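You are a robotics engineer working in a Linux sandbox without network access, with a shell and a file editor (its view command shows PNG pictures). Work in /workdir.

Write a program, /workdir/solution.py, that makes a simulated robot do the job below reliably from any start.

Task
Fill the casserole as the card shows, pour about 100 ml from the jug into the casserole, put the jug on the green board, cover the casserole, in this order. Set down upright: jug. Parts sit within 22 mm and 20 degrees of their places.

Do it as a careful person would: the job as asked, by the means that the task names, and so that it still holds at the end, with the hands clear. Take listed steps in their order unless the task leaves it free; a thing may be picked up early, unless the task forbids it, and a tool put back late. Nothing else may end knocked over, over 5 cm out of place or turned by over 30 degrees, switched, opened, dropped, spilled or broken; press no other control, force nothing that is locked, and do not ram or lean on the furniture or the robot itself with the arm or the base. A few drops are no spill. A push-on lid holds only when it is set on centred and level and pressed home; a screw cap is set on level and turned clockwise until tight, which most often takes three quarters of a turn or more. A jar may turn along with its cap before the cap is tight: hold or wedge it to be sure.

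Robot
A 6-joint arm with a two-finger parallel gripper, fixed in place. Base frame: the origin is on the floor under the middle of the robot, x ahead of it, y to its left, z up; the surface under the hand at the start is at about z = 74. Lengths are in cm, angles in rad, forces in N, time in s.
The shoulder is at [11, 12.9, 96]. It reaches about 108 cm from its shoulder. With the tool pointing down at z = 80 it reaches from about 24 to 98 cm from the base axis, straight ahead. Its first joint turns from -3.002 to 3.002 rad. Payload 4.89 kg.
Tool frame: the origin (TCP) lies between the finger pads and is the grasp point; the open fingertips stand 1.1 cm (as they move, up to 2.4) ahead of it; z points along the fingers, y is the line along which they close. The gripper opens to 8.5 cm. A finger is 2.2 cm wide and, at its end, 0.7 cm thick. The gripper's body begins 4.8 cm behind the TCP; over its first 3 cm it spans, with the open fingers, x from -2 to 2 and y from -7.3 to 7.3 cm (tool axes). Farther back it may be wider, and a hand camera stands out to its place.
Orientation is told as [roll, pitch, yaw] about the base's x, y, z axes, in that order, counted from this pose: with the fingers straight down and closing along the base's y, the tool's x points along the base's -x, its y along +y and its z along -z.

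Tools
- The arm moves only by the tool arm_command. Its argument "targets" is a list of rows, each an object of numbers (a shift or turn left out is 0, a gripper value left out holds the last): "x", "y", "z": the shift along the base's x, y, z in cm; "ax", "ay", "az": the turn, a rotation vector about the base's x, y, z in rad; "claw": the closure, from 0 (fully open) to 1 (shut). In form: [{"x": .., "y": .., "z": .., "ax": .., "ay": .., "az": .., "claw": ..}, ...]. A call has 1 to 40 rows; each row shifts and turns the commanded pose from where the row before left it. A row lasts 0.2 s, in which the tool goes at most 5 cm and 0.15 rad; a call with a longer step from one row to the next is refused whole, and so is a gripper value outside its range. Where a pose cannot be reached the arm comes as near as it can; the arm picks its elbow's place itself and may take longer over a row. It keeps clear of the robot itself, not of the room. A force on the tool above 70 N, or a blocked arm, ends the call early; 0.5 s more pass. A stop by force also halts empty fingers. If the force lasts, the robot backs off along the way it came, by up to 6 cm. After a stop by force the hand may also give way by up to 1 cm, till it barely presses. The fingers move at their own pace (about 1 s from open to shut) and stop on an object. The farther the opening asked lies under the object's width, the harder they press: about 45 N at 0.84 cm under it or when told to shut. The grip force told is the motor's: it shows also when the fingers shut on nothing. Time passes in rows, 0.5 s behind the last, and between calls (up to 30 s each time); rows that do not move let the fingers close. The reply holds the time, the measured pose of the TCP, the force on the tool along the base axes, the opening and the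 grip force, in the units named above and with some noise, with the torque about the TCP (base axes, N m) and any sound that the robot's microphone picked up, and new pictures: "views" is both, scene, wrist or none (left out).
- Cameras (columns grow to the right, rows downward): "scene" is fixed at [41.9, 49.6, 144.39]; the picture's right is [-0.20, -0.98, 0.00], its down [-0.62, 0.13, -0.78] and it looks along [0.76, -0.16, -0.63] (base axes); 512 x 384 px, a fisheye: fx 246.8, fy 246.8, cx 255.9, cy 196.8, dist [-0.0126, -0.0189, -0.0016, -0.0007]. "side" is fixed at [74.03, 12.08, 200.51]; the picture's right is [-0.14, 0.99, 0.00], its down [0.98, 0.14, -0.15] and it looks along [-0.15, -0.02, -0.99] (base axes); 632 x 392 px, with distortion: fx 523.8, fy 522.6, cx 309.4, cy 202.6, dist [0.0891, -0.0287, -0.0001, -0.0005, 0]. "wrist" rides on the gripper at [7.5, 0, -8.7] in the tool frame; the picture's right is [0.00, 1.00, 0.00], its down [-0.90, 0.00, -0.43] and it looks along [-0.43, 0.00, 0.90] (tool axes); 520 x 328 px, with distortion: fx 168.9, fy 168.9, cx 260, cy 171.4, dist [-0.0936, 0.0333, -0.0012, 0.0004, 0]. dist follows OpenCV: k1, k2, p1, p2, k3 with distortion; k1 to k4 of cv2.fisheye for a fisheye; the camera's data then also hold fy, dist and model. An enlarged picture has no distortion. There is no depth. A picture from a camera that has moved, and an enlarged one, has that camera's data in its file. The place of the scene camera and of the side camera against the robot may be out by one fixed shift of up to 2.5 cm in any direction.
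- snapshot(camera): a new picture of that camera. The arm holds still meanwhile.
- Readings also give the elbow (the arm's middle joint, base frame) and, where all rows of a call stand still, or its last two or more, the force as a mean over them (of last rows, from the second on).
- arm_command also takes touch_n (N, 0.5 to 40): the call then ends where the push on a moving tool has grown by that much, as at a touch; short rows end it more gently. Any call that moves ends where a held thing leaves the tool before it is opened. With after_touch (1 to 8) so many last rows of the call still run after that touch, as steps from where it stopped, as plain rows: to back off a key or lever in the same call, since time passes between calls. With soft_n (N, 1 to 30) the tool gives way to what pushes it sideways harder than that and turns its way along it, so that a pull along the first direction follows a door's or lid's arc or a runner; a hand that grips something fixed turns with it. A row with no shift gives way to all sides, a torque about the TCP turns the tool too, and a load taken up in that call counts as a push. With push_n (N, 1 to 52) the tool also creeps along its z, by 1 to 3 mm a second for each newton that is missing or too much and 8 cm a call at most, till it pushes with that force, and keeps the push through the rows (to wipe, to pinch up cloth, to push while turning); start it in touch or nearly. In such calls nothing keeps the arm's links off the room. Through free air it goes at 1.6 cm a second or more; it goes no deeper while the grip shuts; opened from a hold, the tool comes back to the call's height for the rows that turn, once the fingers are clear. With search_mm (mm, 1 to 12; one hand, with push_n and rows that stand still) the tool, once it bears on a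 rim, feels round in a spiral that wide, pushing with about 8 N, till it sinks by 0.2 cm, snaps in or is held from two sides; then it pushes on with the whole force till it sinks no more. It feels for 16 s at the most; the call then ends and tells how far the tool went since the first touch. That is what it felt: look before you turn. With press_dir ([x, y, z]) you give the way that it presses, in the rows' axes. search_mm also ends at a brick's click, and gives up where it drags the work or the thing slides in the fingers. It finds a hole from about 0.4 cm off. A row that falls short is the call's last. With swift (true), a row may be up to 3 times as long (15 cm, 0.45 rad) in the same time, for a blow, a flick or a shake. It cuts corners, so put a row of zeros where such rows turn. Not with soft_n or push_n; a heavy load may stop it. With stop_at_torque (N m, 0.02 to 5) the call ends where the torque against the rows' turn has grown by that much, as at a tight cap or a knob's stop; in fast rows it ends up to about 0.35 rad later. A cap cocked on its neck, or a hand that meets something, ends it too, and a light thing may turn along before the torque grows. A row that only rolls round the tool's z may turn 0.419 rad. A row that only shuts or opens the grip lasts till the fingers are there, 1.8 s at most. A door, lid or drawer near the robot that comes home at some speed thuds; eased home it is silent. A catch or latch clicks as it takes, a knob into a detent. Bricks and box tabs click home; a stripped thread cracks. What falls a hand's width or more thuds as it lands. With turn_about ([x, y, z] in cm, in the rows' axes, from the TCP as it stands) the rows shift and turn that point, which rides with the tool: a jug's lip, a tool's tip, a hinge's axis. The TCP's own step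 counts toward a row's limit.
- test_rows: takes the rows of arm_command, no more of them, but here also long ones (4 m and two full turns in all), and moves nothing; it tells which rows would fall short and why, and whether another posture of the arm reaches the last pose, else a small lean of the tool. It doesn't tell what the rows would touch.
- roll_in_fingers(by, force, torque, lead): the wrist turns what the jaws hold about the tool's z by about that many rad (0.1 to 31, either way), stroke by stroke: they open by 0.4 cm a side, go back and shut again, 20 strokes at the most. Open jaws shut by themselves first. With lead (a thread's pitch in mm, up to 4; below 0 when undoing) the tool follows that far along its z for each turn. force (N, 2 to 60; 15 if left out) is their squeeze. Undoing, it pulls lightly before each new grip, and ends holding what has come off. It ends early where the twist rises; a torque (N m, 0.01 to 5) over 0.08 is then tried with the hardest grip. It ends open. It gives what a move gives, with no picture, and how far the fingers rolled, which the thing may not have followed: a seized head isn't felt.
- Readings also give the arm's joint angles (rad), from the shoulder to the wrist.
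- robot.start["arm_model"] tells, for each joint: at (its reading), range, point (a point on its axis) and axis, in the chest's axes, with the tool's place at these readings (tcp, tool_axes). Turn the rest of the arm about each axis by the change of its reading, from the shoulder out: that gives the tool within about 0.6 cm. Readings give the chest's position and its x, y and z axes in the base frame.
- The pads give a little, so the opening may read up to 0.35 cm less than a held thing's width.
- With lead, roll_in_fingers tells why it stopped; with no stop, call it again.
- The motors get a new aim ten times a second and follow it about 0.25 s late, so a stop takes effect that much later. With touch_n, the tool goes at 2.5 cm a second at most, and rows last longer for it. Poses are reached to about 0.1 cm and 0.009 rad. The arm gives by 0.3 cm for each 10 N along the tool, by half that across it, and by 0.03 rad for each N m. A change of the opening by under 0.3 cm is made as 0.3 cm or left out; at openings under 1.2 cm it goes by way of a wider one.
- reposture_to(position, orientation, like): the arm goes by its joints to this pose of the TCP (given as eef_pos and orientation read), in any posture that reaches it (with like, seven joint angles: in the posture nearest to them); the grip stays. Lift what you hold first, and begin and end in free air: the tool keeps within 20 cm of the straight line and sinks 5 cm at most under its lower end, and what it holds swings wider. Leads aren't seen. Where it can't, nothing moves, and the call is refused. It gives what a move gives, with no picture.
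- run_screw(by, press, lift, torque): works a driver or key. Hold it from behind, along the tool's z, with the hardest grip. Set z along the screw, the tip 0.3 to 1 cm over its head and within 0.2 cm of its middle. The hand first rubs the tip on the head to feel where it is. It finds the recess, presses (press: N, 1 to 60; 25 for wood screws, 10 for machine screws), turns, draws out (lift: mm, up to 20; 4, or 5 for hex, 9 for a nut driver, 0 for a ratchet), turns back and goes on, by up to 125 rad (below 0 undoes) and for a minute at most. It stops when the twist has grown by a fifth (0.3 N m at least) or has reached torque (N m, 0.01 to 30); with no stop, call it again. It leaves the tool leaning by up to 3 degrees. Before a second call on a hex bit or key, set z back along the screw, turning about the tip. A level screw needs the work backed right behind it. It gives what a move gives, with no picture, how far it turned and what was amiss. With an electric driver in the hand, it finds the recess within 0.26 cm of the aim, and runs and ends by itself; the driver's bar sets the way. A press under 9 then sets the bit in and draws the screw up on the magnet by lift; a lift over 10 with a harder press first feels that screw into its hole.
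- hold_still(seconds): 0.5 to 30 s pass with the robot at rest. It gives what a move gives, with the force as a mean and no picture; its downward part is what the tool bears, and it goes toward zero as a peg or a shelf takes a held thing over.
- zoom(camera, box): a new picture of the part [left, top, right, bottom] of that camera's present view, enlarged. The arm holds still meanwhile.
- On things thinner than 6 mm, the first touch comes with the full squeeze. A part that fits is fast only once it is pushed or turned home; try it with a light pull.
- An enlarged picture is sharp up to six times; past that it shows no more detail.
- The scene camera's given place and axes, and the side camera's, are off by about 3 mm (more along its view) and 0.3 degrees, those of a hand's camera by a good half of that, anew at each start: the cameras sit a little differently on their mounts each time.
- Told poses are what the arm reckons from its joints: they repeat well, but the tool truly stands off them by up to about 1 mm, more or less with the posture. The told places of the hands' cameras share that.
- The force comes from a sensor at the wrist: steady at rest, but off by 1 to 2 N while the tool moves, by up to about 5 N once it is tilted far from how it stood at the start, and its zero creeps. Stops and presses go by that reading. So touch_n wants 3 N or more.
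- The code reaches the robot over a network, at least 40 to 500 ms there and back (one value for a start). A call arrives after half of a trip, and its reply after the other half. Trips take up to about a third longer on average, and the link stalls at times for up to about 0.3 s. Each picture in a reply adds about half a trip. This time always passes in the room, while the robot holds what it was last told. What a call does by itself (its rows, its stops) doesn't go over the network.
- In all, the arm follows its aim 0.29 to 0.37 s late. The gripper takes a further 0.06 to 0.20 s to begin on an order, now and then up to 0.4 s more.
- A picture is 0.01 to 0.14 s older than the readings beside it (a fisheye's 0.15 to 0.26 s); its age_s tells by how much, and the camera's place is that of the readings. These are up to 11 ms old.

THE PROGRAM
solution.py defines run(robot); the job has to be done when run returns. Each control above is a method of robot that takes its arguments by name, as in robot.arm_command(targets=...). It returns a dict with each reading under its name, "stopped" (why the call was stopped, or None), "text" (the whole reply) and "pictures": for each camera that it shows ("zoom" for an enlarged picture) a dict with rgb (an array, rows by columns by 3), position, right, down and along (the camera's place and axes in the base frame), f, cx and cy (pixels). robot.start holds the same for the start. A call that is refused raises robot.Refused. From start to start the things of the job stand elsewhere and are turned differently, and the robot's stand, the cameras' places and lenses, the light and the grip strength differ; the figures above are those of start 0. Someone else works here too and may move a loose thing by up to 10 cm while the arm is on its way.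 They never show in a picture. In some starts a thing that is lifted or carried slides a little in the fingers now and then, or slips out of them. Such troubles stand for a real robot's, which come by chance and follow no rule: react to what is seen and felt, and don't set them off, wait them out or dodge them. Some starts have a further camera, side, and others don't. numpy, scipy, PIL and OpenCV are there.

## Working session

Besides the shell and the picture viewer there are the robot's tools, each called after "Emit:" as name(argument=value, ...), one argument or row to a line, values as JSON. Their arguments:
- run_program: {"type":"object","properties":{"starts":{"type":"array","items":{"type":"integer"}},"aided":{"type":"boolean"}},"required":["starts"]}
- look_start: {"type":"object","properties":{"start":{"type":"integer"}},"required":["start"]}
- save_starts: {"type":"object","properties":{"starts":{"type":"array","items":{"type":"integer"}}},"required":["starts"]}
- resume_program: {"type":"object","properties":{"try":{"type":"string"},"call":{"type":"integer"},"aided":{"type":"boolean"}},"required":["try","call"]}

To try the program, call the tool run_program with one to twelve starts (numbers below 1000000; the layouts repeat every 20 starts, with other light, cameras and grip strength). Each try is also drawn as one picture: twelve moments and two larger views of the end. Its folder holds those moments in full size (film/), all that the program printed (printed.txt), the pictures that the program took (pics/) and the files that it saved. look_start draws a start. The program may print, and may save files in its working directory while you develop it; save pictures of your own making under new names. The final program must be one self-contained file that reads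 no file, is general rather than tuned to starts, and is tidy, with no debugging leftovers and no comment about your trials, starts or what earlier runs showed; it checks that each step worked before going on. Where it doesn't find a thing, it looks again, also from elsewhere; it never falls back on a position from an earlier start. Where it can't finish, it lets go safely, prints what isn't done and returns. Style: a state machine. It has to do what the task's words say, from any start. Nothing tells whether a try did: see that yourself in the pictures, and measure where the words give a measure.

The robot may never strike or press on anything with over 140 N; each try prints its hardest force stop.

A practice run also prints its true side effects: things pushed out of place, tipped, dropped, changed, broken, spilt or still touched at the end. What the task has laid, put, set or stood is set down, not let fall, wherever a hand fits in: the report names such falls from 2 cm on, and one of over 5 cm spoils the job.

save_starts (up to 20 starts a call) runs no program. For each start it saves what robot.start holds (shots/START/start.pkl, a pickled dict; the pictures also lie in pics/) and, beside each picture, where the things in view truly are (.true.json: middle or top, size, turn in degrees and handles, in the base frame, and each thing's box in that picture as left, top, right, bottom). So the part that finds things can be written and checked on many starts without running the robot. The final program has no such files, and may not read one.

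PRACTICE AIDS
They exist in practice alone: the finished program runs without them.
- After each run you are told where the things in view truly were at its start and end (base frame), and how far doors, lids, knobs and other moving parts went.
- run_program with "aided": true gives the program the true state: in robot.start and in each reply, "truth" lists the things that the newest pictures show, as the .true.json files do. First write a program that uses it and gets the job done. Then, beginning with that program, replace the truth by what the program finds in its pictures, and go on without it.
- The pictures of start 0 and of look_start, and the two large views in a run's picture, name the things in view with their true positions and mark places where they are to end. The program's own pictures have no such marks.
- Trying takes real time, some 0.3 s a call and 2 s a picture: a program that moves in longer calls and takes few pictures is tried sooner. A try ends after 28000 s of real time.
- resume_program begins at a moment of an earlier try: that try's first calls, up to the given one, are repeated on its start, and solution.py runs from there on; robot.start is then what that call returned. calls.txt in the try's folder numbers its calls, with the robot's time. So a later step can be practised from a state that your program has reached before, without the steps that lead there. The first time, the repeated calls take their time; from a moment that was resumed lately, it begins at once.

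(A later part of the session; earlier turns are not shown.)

```bash
cd /workdir && ls && cat src/a_head.py
```

```text
dev
mont.py
pics
runs
shots
solution.py
src
start0
v
"""Fill the casserole as the card shows, pour in 100 ml, put the jug on the board and put the lid on.

A state machine that works from the hand's camera, the wrist force and the grip width.
Lengths are in cm, angles in rad, volumes in ml.
"""
import itertools
from collections import namedtuple

import cv2
import numpy as np
from scipy.ndimage import gaussian_filter1d
from scipy.spatial.transform import Rotation

# ---------------------------------------------------------------- the things and the recipe

TABLE_GUESS = 74.0
BOARD_SIZE, BOARD_TOP = (31.5, 25.0), 0.8
POT_FLOOR, POT_HEIGHT, POT_INNER, POT_OUTER, POT_HANDLE = 0.53, 8.5, 12.45, 13.0, 17.2
CARD_WIDTH, CARD_HEIGHT, CARD_LEAN = 42.0, 29.7, np.radians(30)
LID_OUTER, LID_INNER, LID_RING, LID_SKIRT = 13.1, 12.0, 1.05, 0.6
KNOB_RADIUS, KNOB_UNDER, KNOB_TOP = 2.0, 4.5, 5.7
JUG_OUTER, JUG_BORE, JUG_FLOOR, JUG_HEIGHT, JUG_SPOUT, JUG_HANDLE = 2.75, 2.43, 0.5, 9.0, 3.5, 5.35
POUR_ML = 100.0

# half: half length and width; profile: (height, scale) of its sections; square: their superellipse power;
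# hue, spread, chroma: its colour against the table's; tips: fingertips over its foot; squeeze: grip under its width.
Kind = namedtuple('Kind', 'name half profile square hue spread chroma tips squeeze oriented')
BEEF = Kind('beef joint', (5.0, 2.5), ((0, .9), (.9, 1), (2.8, 1), (3.8, .86)), 3.6, -27, 20, .12, 1.0, .55, True)
CHUNK = Kind('carrot chunk', (1.47, 1.47), ((0, 1), (2.8, .92)), 2, -43, 12, .35, .5, .42, False)
POTATO = Kind('potato half', (1.9, 1.6), ((0, .95), (.5, 1), (1.1, .96), (1.7, .8), (2.2, .52), (2.5, .2)),
              2, -80, 11, .3, .25, .45, True)
SHALLOT = Kind('shallot', (1.53, 1.53), ((0, .45), (.5, .82), (1, .97), (1.5, 1), (2.1, .9), (2.7, .62), (3.3, .18)),
               2, 28, 25, .2, .5, .43, False)
ROUND = Kind('carrot round', (1.83, 1.83), ((0, 1), (1.2, .98)), 2, -43, 12, .35, .25, .42, False)
HERB = Kind('herb bundle', (3.2, .85), ((0, .9), (.9, 1)), 2.6, -100, 15, .2, .25, .35, True)

# A place in the casserole as the card's plan has it: x to the right handle, y towards the card.
Place = namedtuple('Place', 'kind x y rise yaw')


def ring(kind, degrees):
    angle = np.radians(degrees)
    return Place(kind, 8.8 * np.cos(angle), 8.8 * np.sin(angle), 0.0, angle)


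RECIPE = ([Place(BEEF, 0.0, y, 0.0, 0.0) for y in (3.2, -3.2)]
          + [ring(CHUNK, degrees) for degrees in (120, 150, 180, 210, 240)]
          + [ring(POTATO, degrees) for degrees in (60, 30, 0, -30, -60)]
          + [ring(SHALLOT, degrees) for degrees in (90, 270)]
          + [Place(ROUND, 2.2, 3.15, 3.8, 0.0), Place(ROUND, -2.3, -3.15, 3.8, np.radians(40)),
             Place(HERB, 1.9, -3.15, 3.8, np.radians(40))])

# A thing as it was seen: where it stands, the height of its foot, its turn and how well it was seen (0 to 1).
Spot = namedtuple('Spot', 'xy z yaw quality')


class Unfinished(Exception):
    """A step cannot be completed."""


# ---------------------------------------------------------------- geometry

UP = np.array([0.0, 0.0, 1.0])
FINGERS_DOWN = np.diag([-1.0, 1.0, -1.0])


def turn(vector):
    return Rotation.from_rotvec(vector).as_matrix()


def heading(angle):
    return np.array([np.cos(angle), np.sin(angle), 0.0])


def bearing(vector):
    return float(np.arctan2(vector[1], vector[0]))


def wrap(angle, period=2 * np.pi):
    return (angle + period / 2) % period - period / 2


def at(xy, z):
    return np.array([xy[0], xy[1], z], float)


def distance(a, b):
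    return float(np.hypot(a[0] - b[0], a[1] - b[1]))


def hand(yaw, pitch=0.0, roll=0.0):
    """The tool's axes with the fingers down, tipped forward by pitch and to the left by roll."""
    return turn(yaw * UP) @ turn([0, -pitch, 0]) @ turn([roll, 0, 0]) @ FINGERS_DOWN


def circle(xy, z, radius, count=48):
    angle = np.linspace(0, 2 * np.pi, count, endpoint=False)
    return np.c_[xy[0] + radius * np.cos(angle), xy[1] + radius * np.sin(angle), np.full(count, z)]


def height(kind):
    return kind.profile[-1][0]


def piece_points(kind, xy, z, yaw):
    """Points on the surface of a piece that stands upright."""
    unit = circle((0, 0), 0, 1, 32)[:, :2]
    section = np.sign(unit) * np.abs(unit) ** (2 / kind.square) * kind.half
    points = np.vstack([np.c_[section * scale, np.full(len(section), rise)] for rise, scale in kind.profile])
    return points @ turn(yaw * UP).T + at(xy, z)


def card_corners(xy, z, yaw):
    """The card's corners, from the middle of its lower edge and the direction in which it is read."""
    across = heading(yaw + np.pi / 2) * CARD_WIDTH / 2
    rise = CARD_HEIGHT * (heading(yaw) * np.sin(CARD_LEAN) + UP * np.cos(CARD_LEAN))
    return at(xy, z) + np.array([across, -across, rise - across, rise + across])


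def fingertip(width):
    """How far the fingertips stand ahead of the TCP; they swing forward as they close."""
    return 1.1 + 0.925 * (np.sqrt(5.715 ** 2 - (width / 2 - 0.49) ** 2) - 4.304)


def finger_balls(width):
    """One finger as balls (x, y, z, radius) in the tool frame."""
    half, tip = width / 2, fingertip(width)
    pad = [(x, half + .35, tip - back, .35) for x in (-.75, 0, .75) for back in (.35, 1.2, 2.2, 3.3)]
    links = [(0, half + .7, tip - 1.9, .55), (0, half + .9, tip - 3.4, .7), (0, 4.6 + .15 * width, -8.2, 1.1)]
    for x in (-.7, .7):
        links += [(x, half + .9, tip - 4.6, .8), (x, half + 2.3, tip - 5.2, .8), (x, half + 2.5, tip - 7, .8)]
    return np.array(pad + links)


def hand_balls(width):
    """The whole hand with its camera and the wrist as balls in the tool frame."""
    finger = finger_balls(width)
    body = [(0, 0, -9.8, 3.8), (0, 0, -13, 4), (0, 0, -18, 4.6), (0, 0, -24, 5.5), (7.8, 0, -9.6, 2.5)]
    return np.vstack([finger, finger * [1, -1, 1, 1], body])
```

```bash
cd /workdir && cat src/b_vision.py
```

```text
# ---------------------------------------------------------------- pictures

def pixels(camera, points):
    """Where points of the room appear in a camera's picture; far outside it if they are not ahead of it."""
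    offset = np.asarray(points, float) - camera['position']
    depth = offset @ camera['along']
    ahead = np.maximum(depth, 1e-3)
    x, y = offset @ camera['right'] / ahead, offset @ camera['down'] / ahead
    if camera.get('dist') is not None:
        k1, k2, p1, p2, k3 = camera['dist']
        square = x * x + y * y
        bounded = np.minimum(square, 4.5)
        gain = 1 + k1 * bounded + k2 * bounded ** 2 + k3 * bounded ** 3
        x, y = (x * gain + 2 * p1 * x * y + p2 * (square + 2 * x * x),
                y * gain + 2 * p2 * x * y + p1 * (square + 2 * y * y))
    found = np.stack([camera['cx'] + camera['f'] * x, camera['cy'] + camera.get('fy', camera['f']) * y], -1)
    return np.where(depth[..., None] > 1e-3, np.clip(found, -1e4, 1e4), -1e4)


def neutral_grey(rgb):
    """The commonest nearly neutral colour of a picture."""
    colours = cv2.GaussianBlur(rgb, (0, 0), 2)[::3, ::3].reshape(-1, 3) + 4.0
    colours = colours[colours.min(1) > 0.5 * np.median(colours)]
    tint = np.log(colours[:, [0, 2]] / colours[:, [1]])
    centre = np.zeros(2)
    for reach in (0.3, 0.2, 0.12, 0.08):
        near = np.linalg.norm(tint - centre, axis=1) < reach
        if near.any():
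            centre, grey = np.median(tint[near], 0), np.median(colours[near], 0)
        elif reach == 0.3:
            return np.median(colours, 0)
    return grey


class View:
    """A picture of the hand's camera, as red/green, blue/green and brightness against the table's grey (logs)."""

    def __init__(self, picture, grey, position, axes, width):
        self.camera = picture
        self.eye = np.asarray(picture['position'], float)
        logs = np.log((cv2.GaussianBlur(picture['rgb'].astype(np.float32), (0, 0), 0.9) + 4) / np.float32(grey))
        self.colour = np.dstack([logs[..., 0] - logs[..., 1], logs[..., 2] - logs[..., 1], logs.mean(2)])
        self.free = np.ones(logs.shape[:2], np.float32)
        corners = np.array(list(itertools.product((-1.05, 1.05), repeat=3)))
        finger = np.vstack([ball[:3] + ball[3] * corners for ball in finger_balls(width) if ball[2] > -6.5])
        pad = finger[finger[:, 2] > fingertip(width) - 4]
        links = np.vstack([finger[finger[:, 2] < fingertip(width) - 3], [[2, 1, -6.3], [2, 7, -6.3]]])
        for part in (pad, pad * [1, -1, 1], links, links * [1, -1, 1], circle((0, 0), -6.3, 3.3)):
            outline = pixels(picture, part @ axes.T + position)
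            cv2.fillConvexPoly(self.free, cv2.convexHull(np.round(outline).astype(np.int32)), 0)

    def read(self, image, places):
        """An image's values at a table of pixel places, and which of these are neither hidden nor outside."""
        places = places.astype(np.float32)
        values = cv2.remap(image, places, None, cv2.INTER_LINEAR, borderMode=cv2.BORDER_REPLICATE)
        return values, cv2.remap(self.free, places, None, cv2.INTER_LINEAR) > 0.99

    def probe(self, image, points):
        """An image's values where a table of points of the room appears."""
        return self.read(image, pixels(self.camera, points))

    def likeness(self, hue, spread, chroma):
        """How much each pixel has a hue (degrees), with at least some chroma."""
        tint = cv2.GaussianBlur(self.colour[..., :2], (0, 0), 0.8)
        off = wrap(np.degrees(np.arctan2(tint[..., 1], tint[..., 0])) - hue, 360)
        strength = np.clip(np.hypot(tint[..., 0], tint[..., 1]) / chroma * 2 - 1, 0, 1)
        return (np.exp(-(off / spread) ** 4) * strength).astype(np.float32)


class Plan:
    """A view redrawn as a map of a level plane."""

    def __init__(self, view, xy, z, half, step):
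        self.view, self.step = view, step
        span = np.arange(-half, half + step / 2, step)
        x, y = np.meshgrid(xy[0] + span, xy[1] + span)
        self.points = np.dstack([x, y, np.full_like(x, z)])
        self.places = pixels(view.camera, self.points)
        self.colour, self.seen = view.read(view.colour, self.places)

    def draw(self, image):
        return self.view.read(image, self.places)[0]

    def mean(self, image, kernel, least=0.6):
        """The mean of a map under a kernel at every place; NaN where too little of the kernel is seen."""
        kernel = np.float32(kernel) / np.sum(kernel)
        seen = self.seen.astype(np.float32)
        share = cv2.filter2D(seen, -1, kernel, borderType=cv2.BORDER_CONSTANT)
        total = cv2.filter2D(np.float32(image) * seen, -1, kernel, borderType=cv2.BORDER_CONSTANT)
        return np.where(share > least, total / np.maximum(share, 1e-3), np.nan)

    def band(self, image, inner, outer, least=0.6):
        count = int(outer / self.step) + 1
        radius = np.hypot(*np.mgrid[-count:count + 1, -count:count + 1]) * self.step
        return self.mean(image, (radius >= inner) & (radius <= outer), least)

    def apart(self, xy):
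        return np.hypot(self.points[..., 0] - xy[0], self.points[..., 1] - xy[1])

    def peaks(self, score, least, gap, most):
        """The best places of a score as (xy, score, cell), best first."""
        score, found = np.nan_to_num(score, nan=-9.0), []
        while len(found) < most and score.max() > least:
            cell = np.unravel_index(score.argmax(), score.shape)
            found.append((self.points[cell][:2], float(score[cell]), cell))
            score = np.where(self.apart(self.points[cell]) < gap, -9.0, score)
        return found


def fit_outline(view, shape, start, spans, inside=None, strong=0.3):
    """Fit the outlines of the convex bodies shape(parameters) to a picture's edges.

    inside is an image that is high within the outlines. Gives the parameters and the share of the outlines found.
    """
    best, spans = np.array(start, float), np.array(spans, float)
    grid = np.array(list(itertools.product(*[np.linspace(-1, 1, 9) if span else [0] for span in spans])))
    support = 0.0
    for shrink in (1, 0.4, 0.15, 0.05):
        bodies = [pixels(view.camera, body) for body in shape(best)]
        nudged = [[pixels(view.camera, body) for body in shape(best + nudge)] for nudge in np.diag(spans * 0.01)]
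        places, normals, rates = [], [], []
        for index, body in enumerate(bodies):
            hull = cv2.convexHull(body.astype(np.float32), returnPoints=False).ravel()
            hull = np.r_[hull, hull[0]]
            run = np.r_[0, np.cumsum(np.linalg.norm(np.diff(body[hull], axis=0), axis=1))]
            stations = (np.arange(72) + 0.5) / 72 * run[-1]
            along = [np.c_[np.interp(stations, run, b[hull, 0]), np.interp(stations, run, b[hull, 1])]
                     for b in [body] + [other[index] for other in nudged]]
            tangent = np.roll(along[0], -1, 0) - np.roll(along[0], 1, 0)
            normal = tangent[:, ::-1] * [1, -1] / (np.linalg.norm(tangent, axis=1, keepdims=True) + 1e-9)
            places.append(along[0])
            normals.append(normal)
            rates.append(np.stack([((moved - along[0]) * normal).sum(1) * 100 * shrink for moved in along[1:]], 1))
        places, normals, rates = np.vstack(places), np.vstack(normals), np.vstack(rates)
        reach = int(min(np.abs(rates).sum(1).max(), 150)) + 8
        lines = places[:, None] + normals[:, None] * np.arange(-reach, reach + 1)[None, :, None]
        colour, seen = view.read(view.colour, lines)
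        seen = cv2.erode(seen.astype(np.uint8), np.ones((1, 5), np.uint8)) > 0
        edge = np.linalg.norm(gaussian_filter1d(colour, 1.2, axis=1, order=1), axis=2) * 5 / strong
        edge = np.tanh(edge)
        if inside is not None:
            falls = -gaussian_filter1d(view.read(inside, lines)[0], 1.5, axis=1, order=1) * 5
            edge = 0.6 * edge + 0.6 * np.clip(falls, -1, 1)
        used = seen[:, reach]
        if used.mean() < 0.3:
            return best, 0.0
        edge = np.where(seen, edge, np.median(edge[seen]))
        soft = gaussian_filter1d(edge, max(np.median(np.abs(rates).max(1)) / 8, 0.5), axis=1)[used]
        shifts = np.clip(grid @ rates[used].T + reach, 0, 2 * reach - 1e-3)
        low, rows = shifts.astype(int), np.arange(used.sum())
        part = shifts - low
        choice = np.argmax((soft[rows, low] * (1 - part) + soft[rows, low + 1] * part).mean(1))
        best = best + grid[choice] * spans * shrink
        on = np.clip(np.round(shifts[choice]).astype(int), 1, 2 * reach - 1)
        support = np.mean(np.max([edge[used][rows, on + k] for k in (-1, 0, 1)], axis=0) > 0.4)
    return best, float(support)


# ---------------------------------------------------------------- finding the things

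def spot_pot(view, table):
    """Likely places of the casserole: a warm disc with neutral surroundings."""
    plan = Plan(view, view.eye, table + POT_HEIGHT, 90, 0.5)
    warm = plan.draw(view.likeness(-58, 40, 0.14))
    score = plan.band(warm, 0, POT_INNER) - plan.band(warm, POT_OUTER + 0.5, POT_OUTER + 3, 0.5)
    return [xy for xy, _, _ in plan.peaks(score, 0.55, 15, 2)]


def fit_pot(view, xy, table, reach=1.5, rise=0.0):
    """The casserole's place from its rim and its turn (either way round) from its handles."""
    def rim(p):
        return [circle(p, p[2] + POT_HEIGHT, POT_INNER), circle(p, p[2] + POT_HEIGHT, POT_OUTER)]

    found, quality = fit_outline(view, rim, [xy[0], xy[1], table], [reach, reach, rise], strong=0.25)
    yaws = np.radians(np.arange(0, 180, 0.5))
    bar = np.array([(16.7, y) for y in np.linspace(-2.8, 2.8, 8)]
                   + [(x, side * (4.15 - 0.12 * (x - 13.5))) for x in np.linspace(13.5, 15.8, 5) for side in (1, -1)])
    outward = np.array([(1, 0)] * 8 + [(0, 1), (0, -1)] * 5)
    shade = []
    for shift in (0, 1, -1):
        spots = (bar + shift * outward) @ [1, 1j]
        spots = np.r_[spots, -spots][None] * np.exp(1j * yaws)[:, None]
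        points = np.dstack([spots.real, spots.imag, np.full(spots.shape, POT_HEIGHT - 1.3)]) + found
        shade.append(view.probe(view.colour[..., 2], points))
    seen = shade[0][1] & shade[1][1] & shade[2][1]
    stands_out = np.clip(shade[0][0] - np.maximum(shade[1][0], shade[2][0]), -0.1, 0.5) * seen
    score = gaussian_filter1d(stands_out.sum(1) / np.maximum(seen.sum(1), 18), 3, mode='wrap')
    yaw = yaws[score.argmax()] if score.max() > 0.08 else None
    return Spot(found[:2], found[2], yaw, quality)


def find_card(view, pot):
    """The card's lower edge, looked for behind the casserole."""
    away = pot.yaw + np.pi / 2
    plan = Plan(view, pot.xy, pot.z, 60, 0.3)
    nearer = view.eye + (at(pot.xy, pot.z + POT_HEIGHT) - view.eye) / (1 - POT_HEIGHT / (view.eye[2] - pot.z))
    plan.seen &= plan.apart(nearer) > POT_OUTER * 1.35
    best = (0.12, None, None)
    for yaw in away + np.radians(np.arange(-30, 31, 3)):
        cells = np.dstack(np.mgrid[-80:81, -80:81][::-1]) * plan.step
        ahead, aside = cells @ heading(yaw)[:2], np.abs(cells @ heading(yaw + np.pi / 2)[:2]) - CARD_WIDTH / 2
        depth = np.minimum(ahead, -aside)
        near = ahead < 3
        score = (plan.mean(plan.colour[..., 2], near & (depth > 0) & (depth < 1), 0.3)
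                 - plan.mean(plan.colour[..., 2], near & (depth < 0) & (depth > -1), 0.3))
        ends = near & (aside > -2) & (ahead > 0.5)
        score += (plan.mean(plan.colour[..., 2], ends & (aside < 0), 0.3)
                  - plan.mean(plan.colour[..., 2], ends & (aside > 0) & (aside < 2), 0.3))
        score[plan.apart(at(pot.xy, 0) + 20 * heading(away)) > 20] = np.nan
        for xy, value, _ in plan.peaks(score / 2, best[0], 1, 1):
            best = (value, xy, yaw)
    if best[1] is None:
        return None
    found, quality = fit_outline(view, lambda p: [card_corners(p, pot.z + 0.2, p[2])], [*best[1], best[2]],
                                 [1.5, 1.5, 0.05], strong=0.2)
    return Spot(found[:2], pot.z, found[2], quality)


def find_board(view, table):
    """The green board; its quality tells how much of it is in view."""
    plan = Plan(view, view.eye, table + BOARD_TOP, 90, 0.3)
    green = (plan.draw(view.likeness(-139, 17, 0.26)) > 0.5) & plan.seen
    green = cv2.morphologyEx(green.astype(np.uint8), cv2.MORPH_OPEN, np.ones((2, 2), np.uint8))
    green = cv2.morphologyEx(green, cv2.MORPH_CLOSE, np.ones((5, 5), np.uint8))
    best = None
    for contour in cv2.findContours(green, cv2.RETR_EXTERNAL, cv2.CHAIN_APPROX_SIMPLE)[0]:
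        centre, size, degrees = cv2.minAreaRect(contour)
        ratio = np.sort(size)[::-1] * plan.step / BOARD_SIZE
        filled = cv2.contourArea(cv2.convexHull(contour)) * plan.step ** 2 / np.prod(BOARD_SIZE)
        quality = min(filled, 1) - np.abs(ratio - 1).sum() / 2
        if quality > (0.25 if best is None else best.quality):
            yaw = np.radians(degrees + (90 if size[0] < size[1] else 0))
            best = Spot(plan.points[0, 0, :2] + np.array(centre) * plan.step, table + BOARD_TOP, yaw, quality)
    return best


def piece_likeness(view, kind):
    like = view.likeness(kind.hue, kind.spread, kind.chroma)
    if kind is BEEF:
        like *= np.clip((-0.1 - view.colour[..., 2]) / 0.2, 0, 1)
    return like


def fit_piece(view, kind, xy, z, yaw, reach=0.8, like=None):
    """The pose of a piece near a guess; its quality joins the outline's and the colour's agreement."""
    like = piece_likeness(view, kind) if like is None else like
    swing = 0.0 if not kind.oriented else 1.6 if kind is POTATO else 0.35
    start = [xy[0], xy[1], yaw]
    for spans in ([reach, reach, swing], [0.2, 0.2, swing / 4]):
        start, support = fit_outline(view, lambda p: [piece_points(kind, p, z, p[2])], start, spans, like)
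    outline = pixels(view.camera, piece_points(kind, start, z, start[2]))
    hull = cv2.convexHull(outline.astype(np.float32))[:, 0]
    middle = hull.mean(0)
    spokes = middle + (hull - middle)[None] * np.array([0.3, 0.55, 0.8, 1.25])[:, None, None]
    values, seen = view.read(like, spokes)
    if seen[:3].mean() < 0.7:
        return Spot(start[:2], z, start[2], 0.0)
    within, around = values[:3][seen[:3]].mean(), (values[3] * seen[3]).mean()
    return Spot(start[:2], z, start[2], support * float(np.clip((within - around) / 0.45, 0, 1)))


def find_pieces(view, kind, xy, z, half, most=8):
    """The pieces of a kind that stand at height z near a place."""
    like = piece_likeness(view, kind)
    plan = Plan(view, xy, z + height(kind) / 2, half + 7, 0.2)
    drawn = plan.draw(like)
    count = int((kind.half[0] + 2) / plan.step)
    cells = np.dstack(np.mgrid[-count:count + 1, -count:count + 1][::-1]) * plan.step
    yaws = np.radians(np.arange(0, 180, 15)) if kind.half[0] > 1.5 * kind.half[1] else [0.0]
    scores = []
    for yaw in yaws:
        local = np.abs(cells @ turn(yaw * UP)[:2, :2])
        within, gap, around = [((local / (np.array(kind.half) + grow)) ** kind.square).sum(2) < 1
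                               for grow in (-0.2, 0.5, 1.3)]
        scores.append(np.nan_to_num(plan.mean(drawn, within) - plan.mean(drawn, around & ~gap, 0.4)))
    score = np.where(plan.apart(xy) < half, np.max(scores, 0), 0)
    found = []
    for place, _, cell in plan.peaks(score, 0.25, 1.2 * kind.half[0] + 0.5, most):
        spot = fit_piece(view, kind, place, z, yaws[np.argmax([s[cell] for s in scores])], like=like)
        rival = {CHUNK.name: ROUND, ROUND.name: CHUNK}.get(kind.name)
        if rival and fit_piece(view, rival, place, z, 0.0, like=like).quality > spot.quality:
            continue
        if spot.quality > 0.45 and all(distance(spot.xy, other.xy) > kind.half[1] for other in found):
            found.append(spot)
    return found


def spot_lid(view, table):
    """Likely places of the lid: a darker disc within a lighter ring, with a dark knob."""
    plan = Plan(view, view.eye, table + LID_RING, 90, 0.3)
    shade = np.clip(plan.colour[..., 2], -0.7, 0.4)
    ring_step = plan.band(shade, LID_INNER + 0.1, LID_OUTER - 0.2) - plan.band(shade, LID_INNER - 1.3, LID_INNER - 0.2)
    tinted = plan.band(np.hypot(plan.colour[..., 0], plan.colour[..., 1]), 0, LID_OUTER)
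    found = []
    for xy, _, _ in plan.peaks(np.where(tinted < 0.16, ring_step, 0), 0.07, 8, 4):
        rings = np.stack([circle(xy, table + KNOB_TOP - 0.7, radius, 16) for radius in (0.8, 6.0)])
        values, _ = view.probe(view.colour[..., 2], rings)
        if np.median(values[1]) - np.median(values[0]) > 0.2:
            found.append(xy)
    return found


def fit_lid(view, xy, z, reach=1.5):
    """The place of the lid, whose skirt stands at height z, from its ring and its knob."""
    def lid(p):
        knob = np.vstack([circle(p, z + KNOB_UNDER, KNOB_RADIUS), circle(p, z + KNOB_TOP - 0.2, KNOB_RADIUS)])
        return [circle(p, z + LID_RING, LID_INNER), circle(p, z + LID_RING - 0.1, LID_OUTER), knob]

    found, quality = fit_outline(view, lid, xy, [reach, reach], strong=0.2)
    return Spot(found, z, 0.0, quality)


def spot_jug(view, table, taken):
    """Likely places of the jug: a small dark patch on the bare table, away from the (xy, radius) that are taken."""
    plan = Plan(view, view.eye, table + JUG_HEIGHT / 2, 70, 0.3)
    shade = np.clip(plan.colour[..., 2], -1.5, 0.1)
    around = plan.band(np.abs(plan.colour[..., 2]), 5.5, 8)
    score = -plan.band(shade, 0, JUG_BORE - 0.4) - 1.5 * around
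    score[plan.band(np.hypot(plan.colour[..., 0], plan.colour[..., 1]), 0, 5) > 0.25] = np.nan
    for xy, radius in taken:
        score[plan.apart(xy) < radius] = np.nan
    return [xy for xy, _, _ in plan.peaks(score, 0.25, 8, 3)]


def fit_jug(view, xy, table, reach=1.2):
    """The jug from above: its place from the wine and the rim, and the direction of its handle."""
    dark = np.clip(-view.colour[..., 2] / 1.2, 0, 1)
    found, quality = fit_outline(view, lambda p: [circle(p, p[2], JUG_BORE)], [xy[0], xy[1], table + 6.5],
                                 [reach, reach, 2.5], dark, strong=0.8)
    yaws = np.radians(np.arange(360))

    def shade(spots, z):
        spots = np.asarray(spots)[None] * np.exp(1j * yaws)[:, None]
        points = np.dstack([spots.real, spots.imag, np.zeros(spots.shape)]) + at(found, table + z)
        return view.probe(view.colour[..., 2], points)[0]

    bar = np.linspace(3.5, JUG_HANDLE - 0.4, 16)
    within = np.mean([shade(bar + 1j * y, 7.5) for y in (-0.35, -0.3, 0.3, 0.35)], 0)
    beside = np.minimum(*[np.mean([shade(bar + 1j * side * y, 7.5) for y in (0.65, 0.8)], 0) for side in (1, -1)])
    handle = np.clip(beside - within, -0.05, 0.3).mean(1)
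    tip = np.linspace(-0.3, 0.3, 7)
    spout = np.clip(shade(1j * (JUG_SPOUT + 0.3) + tip, JUG_HEIGHT) - shade(1j * (JUG_SPOUT - 0.2) + tip, JUG_HEIGHT),
                    -0.05, 0.15).mean(1)
    score = gaussian_filter1d(handle + 0.5 * spout, 1.5, mode='wrap')
    clear = score.max() - np.max(np.roll(score, -score.argmax())[25:-25]) > 0.025
    return Spot(found[:2], table, yaws[score.argmax()], quality if clear else 0.0)
```

```bash
cd /workdir && cat dev/base.py dev/e3.py dev/e4.py dev/lib.py dev/t5.py mont.py
```

```text
import numpy as np, cv2, time, pickle, os
from scipy.spatial.transform import Rotation as Rot
R0=np.diag([-1.,1.,-1.])
def Rz(a): return Rot.from_rotvec([0,0,a]).as_matrix()
def Ry(a): return Rot.from_rotvec([0,a,0]).as_matrix()
def Rx(a): return Rot.from_rotvec([a,0,0]).as_matrix()
def down(yaw,pitch=0.): return Rz(yaw)@Ry(pitch)@R0
class Arm:
    def __init__(s,robot):
        s.r=robot; s.take(robot.start); s.claw=0.
    def take(s,r):
        if 'eef_pos' in r:
            s.last=r; s.p=np.array(r['eef_pos']); s.R=Rot.from_euler('xyz',r['orientation']).as_matrix()@R0
        return r
    def go(s,p,R=None,step=4.5,turn=0.14,claw=None,still=1,**kw):
        R=s.R if R is None else R
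        d=np.array(p,float)-s.p; w=Rot.from_matrix(R@s.R.T).as_rotvec()
        n=max(1,int(np.ceil(max(np.linalg.norm(d)/step,np.linalg.norm(w)/turn))))
        row=dict(zip(('x','y','z','ax','ay','az'),map(float,np.r_[d,w]/n)))
        if claw is not None: row['claw']=claw
        rows=[row]*n+[{'x':0.}]*still
        while rows:
            r=s.take(s.r.arm_command(targets=rows[:40],**kw)); rows=rows[40:]
            if r['stopped']: print('STOP',r['stopped']); break
        return r
    def grip(s,c,n=2,**kw):
        return s.take(s.r.arm_command(targets=[{'claw':c}]+[{'x':0.}]*n,**kw))
    def zoom(s,box,cam='wrist'):
        r=s.r.zoom(camera=cam,box=[float(b) for b in box]); s.truth=r.get('truth'); return r['pictures']['zoom']
    def snap(s,cam='wrist'):
        r=s.r.snapshot(camera=cam); s.truth=r.get('truth'); return r['pictures'][cam]
def project(c,P):
    P=np.asarray(P,float); d=P-np.asarray(c['position'])
    x,y,z=d@np.asarray(c['right']),d@np.asarray(c['down']),d@np.asarray(c['along'])
    k=c.get('dist')
    if k is not None and c.get('model')=='fisheye':
        r=np.hypot(x,y); th=np.arctan2(r,z); t=th*(1+k[0]*th**2+k[1]*th**4+k[2]*th**6+k[3]*th**8)/np.maximum(r,1e-9); x,y=x*t,y*t
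    else:
        x,y=x/z,y/z
        if k is not None:
            r2=x*x+y*y; g=1+k[0]*r2+k[1]*r2**2+k[4]*r2**3
            x,y=x*g+2*k[2]*x*y+k[3]*(r2+2*x*x),y*g+k[2]*(r2+2*y*y)+2*k[3]*x*y
    return np.stack([c['cx']+c['f']*x,c['cy']+c.get('fy',c['f'])*y],-1)
def load(f):
    import json
    c=json.load(open(f[:-4]+'.json')); c['rgb']=cv2.imread(f)[...,::-1].copy()
    for k in ('position','right','down','along'): c[k]=np.array(c[k])
    return c
def tip(w): return 1.1+0.925*(np.sqrt(5.715**2-(3.76-(8.5-w)/2)**2)-4.304)
def wrap(a,p=2*np.pi): return (a+p/2)%p-p/2
def run(robot):
    np.set_printoptions(precision=2,suppress=True,linewidth=200)
    a=Arm(robot); T=robot.start['truth']; data=[]
    cam=robot.start['pictures']['wrist']; off=a.R.T@(cam['position']-a.p); ax=a.R.T@np.array([cam['right'],cam['down'],cam['along']]).T
    def zat(P,half,tag):
        c=dict(cam); c['position']=a.p+a.R@off; c['right'],c['down'],c['along']=(a.R@ax).T
        u=project(c,P); z=a.zoom([u[0]-half,u[1]-half*.63,u[0]+half,u[1]+half*.63]); data.append((tag,z,a.truth,a.p,a.R,a.last['grip_width'])); return z
    pot=[t for t in T if t['name']=='casserole'][0]
    c=np.array(pot['centre'][:2]); py=np.radians(pot['yaw']); M=Rz(py)[:2,:2]
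    by=lambda n:[(np.array(t['centre'][:2]),np.radians(t['yaw'])) for t in T if t['name']==n]
    beef=by('seared beef joint'); ch=by('carrot chunk'); po=by('potato half'); sh=by('peeled shallot'); ro=by('carrot round')
    ex=ch[3][0]-ch[0][0]; ex/=np.linalg.norm(ex); mid=(ch[3][0]+ch[0][0])/2; s=(mid-ro[0][0])@ex
    ro.append((ro[0][0]+2*s*ex,0)); herb=(ro[0][0]+s*ex,np.arctan2(ex[1],ex[0])+np.pi/2)
    ring=lambda d:(8.8*np.array([np.cos(np.radians(d)),np.sin(np.radians(d))]),np.radians(d))
    jobs=[('beef',beef[0],((0,3.2),0),5.0,3.8,0,True),('beef',beef[1],((0,-3.2),0),5.0,3.8,0,True)]
    jobs+=[('chunk',ch[i],ring(120+30*i),3.0,2.8,0,False) for i in range(5)]
    jobs+=[('potato',po[i],ring(60-30*i),3.2,2.5,0,True) for i in range(5)]
    jobs+=[('shallot',sh[i],ring(90-180*i),3.1,3.3,0,False) for i in range(2)]
    jobs+=[('round',ro[0],((2.2,3.2),0),3.7,1.2,3.8,False),('round',ro[1],((-2.3,-3.2),0),3.7,1.2,3.8,False),('herb',herb,((1.9,-3.2),np.radians(40)),1.7,1.0,3.8,True)]
    a.go(np.r_[c,106],down(py+np.pi/2)); zat(np.r_[c,78],140,'pot')
    floor=None
    for w in (8.5,5,3,0):
        if w==8.5: a.go(np.r_[c,80],down(py+np.pi/2))
        a.grip(1-w/8.52); r=a.go(np.r_[c,74],step=0.3,touch_n=3,still=0); print('touch',w,a.p,r['ft_force'],a.p[2]-tip(w)); floor=a.p[2]-tip(w); a.go(np.r_[c,78.5])
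    a.go(np.r_[c,92])
    for kind,(p,y),(q,qy),w,h,up,ori in jobs:
        az=np.arctan2(p[1],p[0]); y=az+wrap(y-az,np.pi) if ori else az
        lean=-0.2 if np.hypot(*p)>94 else 0
        z=74.8+(1.0 if kind=='beef' else 0.5 if kind in('chunk','shallot') else 0.25)
        R=down(y,lean); z+=1.1*abs(np.sin(lean)); P=np.r_[p,z]-R[:,2]*tip(w)-R[:,2]*0
        P[:2]+=R[:2,2]*0.8
        a.go(np.r_[P[:2]*0.98,90],R,claw=1-(w+1.8)/8.52); a.go(P+[0,0,7.5]); zat(np.r_[p,76],90,kind+'_hover')
        r=a.go(P,step=3); f0=r['ft_force']
        r=a.grip(1-(w-0.45)/8.52); print(kind,'grip',r['grip_width'],r['gripper_force'],f0,r['ft_force'],'err',a.p-P)
        r=a.go(np.r_[P[:2],90]); print('   lifted',r['grip_width'],r['gripper_force'],r['ft_force'],r['stopped']); zat(a.p+a.R[:,2]*1,90,kind+'_held')
        Q=c+M@np.array(q); azq=np.arctan2(Q[1],Q[0]); y2=azq+wrap(qy+py-azq,np.pi)
        D=Rz(y2-y); P2=np.r_[Q,floor+up]+D@(P-np.r_[p,74.8])
        a.go(np.r_[P2[:2],90],D@R); r=a.go(P2+[0,0,1.0],step=3); f0=r['ft_force']
        r=a.go(P2+[0,0,-0.6],step=0.2,touch_n=3,still=0); print('   down',a.p-P2,f0,r['ft_force'],r['grip_width'],r['t'])
        r=a.grip(1-(r['grip_width']+0.7)/8.52); print('   open',r['grip_width'],r['ft_force'])
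        a.go(np.r_[P2[:2],90]); zat(np.r_[Q,77],130,kind+'_placed')
    a.go(np.r_[c,104],down(py+np.pi/2),claw=0); zat(np.r_[c,78],110,'end')
    pickle.dump(data,open('data.pkl','wb'))
def tip(w): return 1.1+0.925*(np.sqrt(5.715**2-(3.76-(8.5-w)/2)**2)-4.304)
def run(robot):
    np.set_printoptions(precision=2,suppress=True,linewidth=200)
    a=Arm(robot); data=[]
    cam=robot.start['pictures']['wrist']; off=a.R.T@(cam['position']-a.p); ax=a.R.T@np.array([cam['right'],cam['down'],cam['along']]).T
    def zat(P,half,tag):
        c=dict(cam); c['position']=a.p+a.R@off; c['right'],c['down'],c['along']=(a.R@ax).T
        u=project(c,P); z=a.zoom([u[0]-half,u[1]-half*.63,u[0]+half,u[1]+half*.63]); data.append((tag,z,a.p,a.R,a.last['grip_width'])); return z
    def side(P,half,tag,cam='scene'):
        u=project(robot.start['pictures'][cam],P); z=a.zoom([u[0]-half,u[1]-half*.7,u[0]+half,u[1]+half*.7],cam); data.append((tag,z,a.p,a.R,0))
    def weigh(tag):
        r=robot.hold_still(seconds=3); print(tag,r['ft_force'],r['moment'],r['grip_width'],r['gripper_force'],[k for k in r if 'sound' in k or 'hear' in k])
    try:
        J=np.array([50.72,29.74]); hy=np.arctan2(4.8,0.5); y=hy-np.pi; f=np.array([np.cos(y),np.sin(y),0]); c=np.array([69.1,12.6])
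        a.go([64,50,100],down(0.6)); zat([61,52,77],135,'lid')
        a.go([52,42,92],down(0.6,-0.5)); zat([61,52,77],135,'lid2')
        a.go([52,35,100],down(y))
        a.go(np.r_[J,92]+7.5*f); zat(np.r_[J,81],80,'jugtop')
        R=down(y,-np.pi/4); G=np.r_[J,79.6]
        a.go(G-R[:,2]*12+[0,0,4],R); a.go(G-R[:,2]*8); zat(np.r_[J,79],100,'jugnear'); weigh('empty')
        r=a.go(G,step=0.5,touch_n=3); print(a.p-G,r['ft_force']); zat(np.r_[J,79],150,'jugin')
        r=a.grip(1-4.4/8.52); print(r['text'])
        r=a.go(G+[0,0,11],step=2); weigh('full'); zat(a.p,150,'jugheld')
        lip=a.p+np.r_[0,0,9-5.6]+2.75*f; L=R.T@(lip-a.p)
        axis=np.array([-f[1],f[0],0])
        def pose(t):
            Rt=Rot.from_rotvec(axis*t).as_matrix()@R; z=max(84.5,82+9*np.cos(t)+2.0*np.cos(t)**3)
            return np.r_[c,z]+1*f-Rt@L,Rt
        a.go(*pose(0),step=2)
        def tilt(t0,t1,rate):
            n=int(np.ceil(abs(t1-t0)/rate)); rows=[]; p,Rr=a.p,a.R
            for t in np.linspace(t0,t1,n+1)[1:]:
                p2,R2=pose(t); rows.append(dict(zip(('x','y','z','ax','ay','az'),map(float,np.r_[p2-p,Rot.from_matrix(R2@Rr.T).as_rotvec()])))); p,Rr=p2,R2
            while rows: r=a.take(robot.arm_command(targets=rows[:40])); rows=rows[40:]
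            print(np.degrees(t1).round(),r['text'].replace('\n',' | ')[:330])
        for t0,deg in ((30,50),(45,62),(58,72),(68,78)):
            tilt(0,np.radians(t0),0.1); tilt(np.radians(t0),np.radians(deg),0.015); side(np.r_[c,84],60,'pour%d'%deg); weigh('tilted'); zat(a.p,150,'tilt%d'%deg)
            tilt(np.radians(deg),0,0.1); weigh('after %d'%deg); zat(a.p,150,'after%d'%deg)
        a.go(G+[0,0,11],step=3); a.go(G+[0,0,1],step=3); r=a.go(G-[0,0,1],step=.2,touch_n=3); print(a.p-G)
        a.grip(0); a.go(G-R[:,2]*10); a.go(a.p+[0,0,10])
        a.go([66.6,-20.4,95],down(np.radians(19))); a.go([66.6,-20.4,77.6]); r=a.grip(1); print(r['grip_width'],r['gripper_force']); a.grip(0.2)
        a.go([66.6,-20.4,88])
        for p,y,z in (((67.4,-34.8),-73,77.4),((75.2,-39.1),0,77.6)):
            a.go(np.r_[p,86],down(np.radians(y)),claw=0.42); a.go(np.r_[p,z]); r=a.grip(1); print(r['grip_width'],r['gripper_force']); a.grip(0.45); a.go(np.r_[p,88])
    finally:
        pickle.dump(data,open('data.pkl','wb'))
import sys,pickle,json,glob,time; sys.path[:0]=['/workdir']
from mont import mont
exec(''.join(open(f).read() for f in sorted(glob.glob('/workdir/src/*.py'))))
np.set_printoptions(precision=2,suppress=True,linewidth=200)
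def load(f):
    c=json.load(open(f[:-4]+'.json')); c['rgb']=cv2.imread(f)[...,::-1].copy()
    for k in ('position','right','down','along'): c[k]=np.array(c[k])
    return c
AX=np.array([[0,1,0],[-.9026,0,-.4304],[-.4304,0,.9026]]).T
def mkview(p,grey,w=8.5):
    R=np.array([p['right'],p['down'],p['along']]).T@AX.T
    return View(p,grey,p['position']-R@[7.5,0,-8.8],R,w)
def tablegrey(p,xy):
    v=mkview(p,[1,1,1]); pl=Plan(v,xy,74,24,0.5); m=pl.seen&(pl.apart(xy)>19)&(pl.apart((0,0))<np.hypot(*xy))
    return np.median(pl.draw(p['rgb'])[m],0)+4.
def over(v,bodies,im=None,s=1):
    if im is None:
        im=v.camera['rgb'][...,::-1].copy(); im[v.free==0]//=2; im[v.free==0,0]=120
    for b in bodies:
        h=cv2.convexHull(np.round(pixels(v.camera,b)*16).astype(np.int32)); cv2.polylines(im,[h],True,(0,0,255),1,cv2.LINE_AA,4)
    return im
KN={'seared beef joint':BEEF,'carrot chunk':CHUNK,'potato half':POTATO,'peeled shallot':SHALLOT,'carrot round':ROUND}
exec(open('dev/lib.py').read())
ims=[]
for i in range(10):
    d=pickle.load(open(f'runs/004_start{i}/data.pkl','rb')); pot=[t for t in d['truth'] if t['name']=='casserole'][0]; c=np.array(pot['centre'][:2])
    s0=pickle.load(open(f'shots/{i}/start.pkl','rb'))['pictures']['wrist']
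    g=tablegrey(d['pot'],c); g0=neutral_grey(s0['rgb'])
    print('==',i,'grey diff',np.log(g0/g0[1])-np.log(g/g[1]))
    t=time.time()
    for k in('survey0','survey1','survey2'):
        v=mkview(d[k],g0); P=spot_pot(v,74); v=mkview(d[k],g); b=find_board(v,74); L=spot_lid(v,74); J=spot_jug(v,74,[(c,15)]+[(l,14) for l in L])
        print(k,'pot',*[p-c for p in P],'| board',b and (b.xy,round(b.quality,2)),'| lid',*L,'| jug',*J)
    v=mkview(d['pot'],g); p=fit_pot(v,c+[.8,-.7],74.5,1.5,3); print('pot',p.xy-c,round(p.z,2),round(np.degrees(wrap(p.yaw-np.radians(pot['yaw']),np.pi)),1),round(p.quality,2),end=' ')
    p=p._replace(yaw=np.radians(pot['yaw']),z=74)
    k=min(('survey0','survey1','survey2'),key=lambda k:distance(d[k]['position'],c)); v=mkview(d[k],g); cd=find_card(v,p)
    print('card',cd and ((cd.xy-c)@turn(p.yaw*UP)[:2,:2],round(np.degrees(cd.yaw-p.yaw-np.pi/2)),round(cd.quality,2)),round(time.time()-t,1))
    if cd: ims.append(over(v,[card_corners(cd.xy,74.2,cd.yaw)]))
mont(ims[:8],'v/a.png',4,0.9)
import cv2, numpy as np, sys
def mont(files, out, cols=2, scale=1.0, labels=None):
    ims=[cv2.imread(f) if isinstance(f,str) else f for f in files]
    h=max(i.shape[0] for i in ims); w=max(i.shape[1] for i in ims)
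    rows=(len(ims)+cols-1)//cols
    M=np.zeros((rows*h,cols*w,3),np.uint8)
    for k,i in enumerate(ims):
        i=i.copy()
        if labels: cv2.putText(i,str(labels[k]),(4,16),0,0.55,(0,255,255),2)
        M[k//cols*h:k//cols*h+i.shape[0],k%cols*w:k%cols*w+i.shape[1]]=i
    if scale!=1: M=cv2.resize(M,None,fx=scale,fy=scale,interpolation=cv2.INTER_AREA if scale<1 else cv2.INTER_CUBIC)
    cv2.imwrite(out,M)
if __name__=='__main__':
    mont(sys.argv[4:],sys.argv[1],int(sys.argv[2]),float(sys.argv[3]))
```

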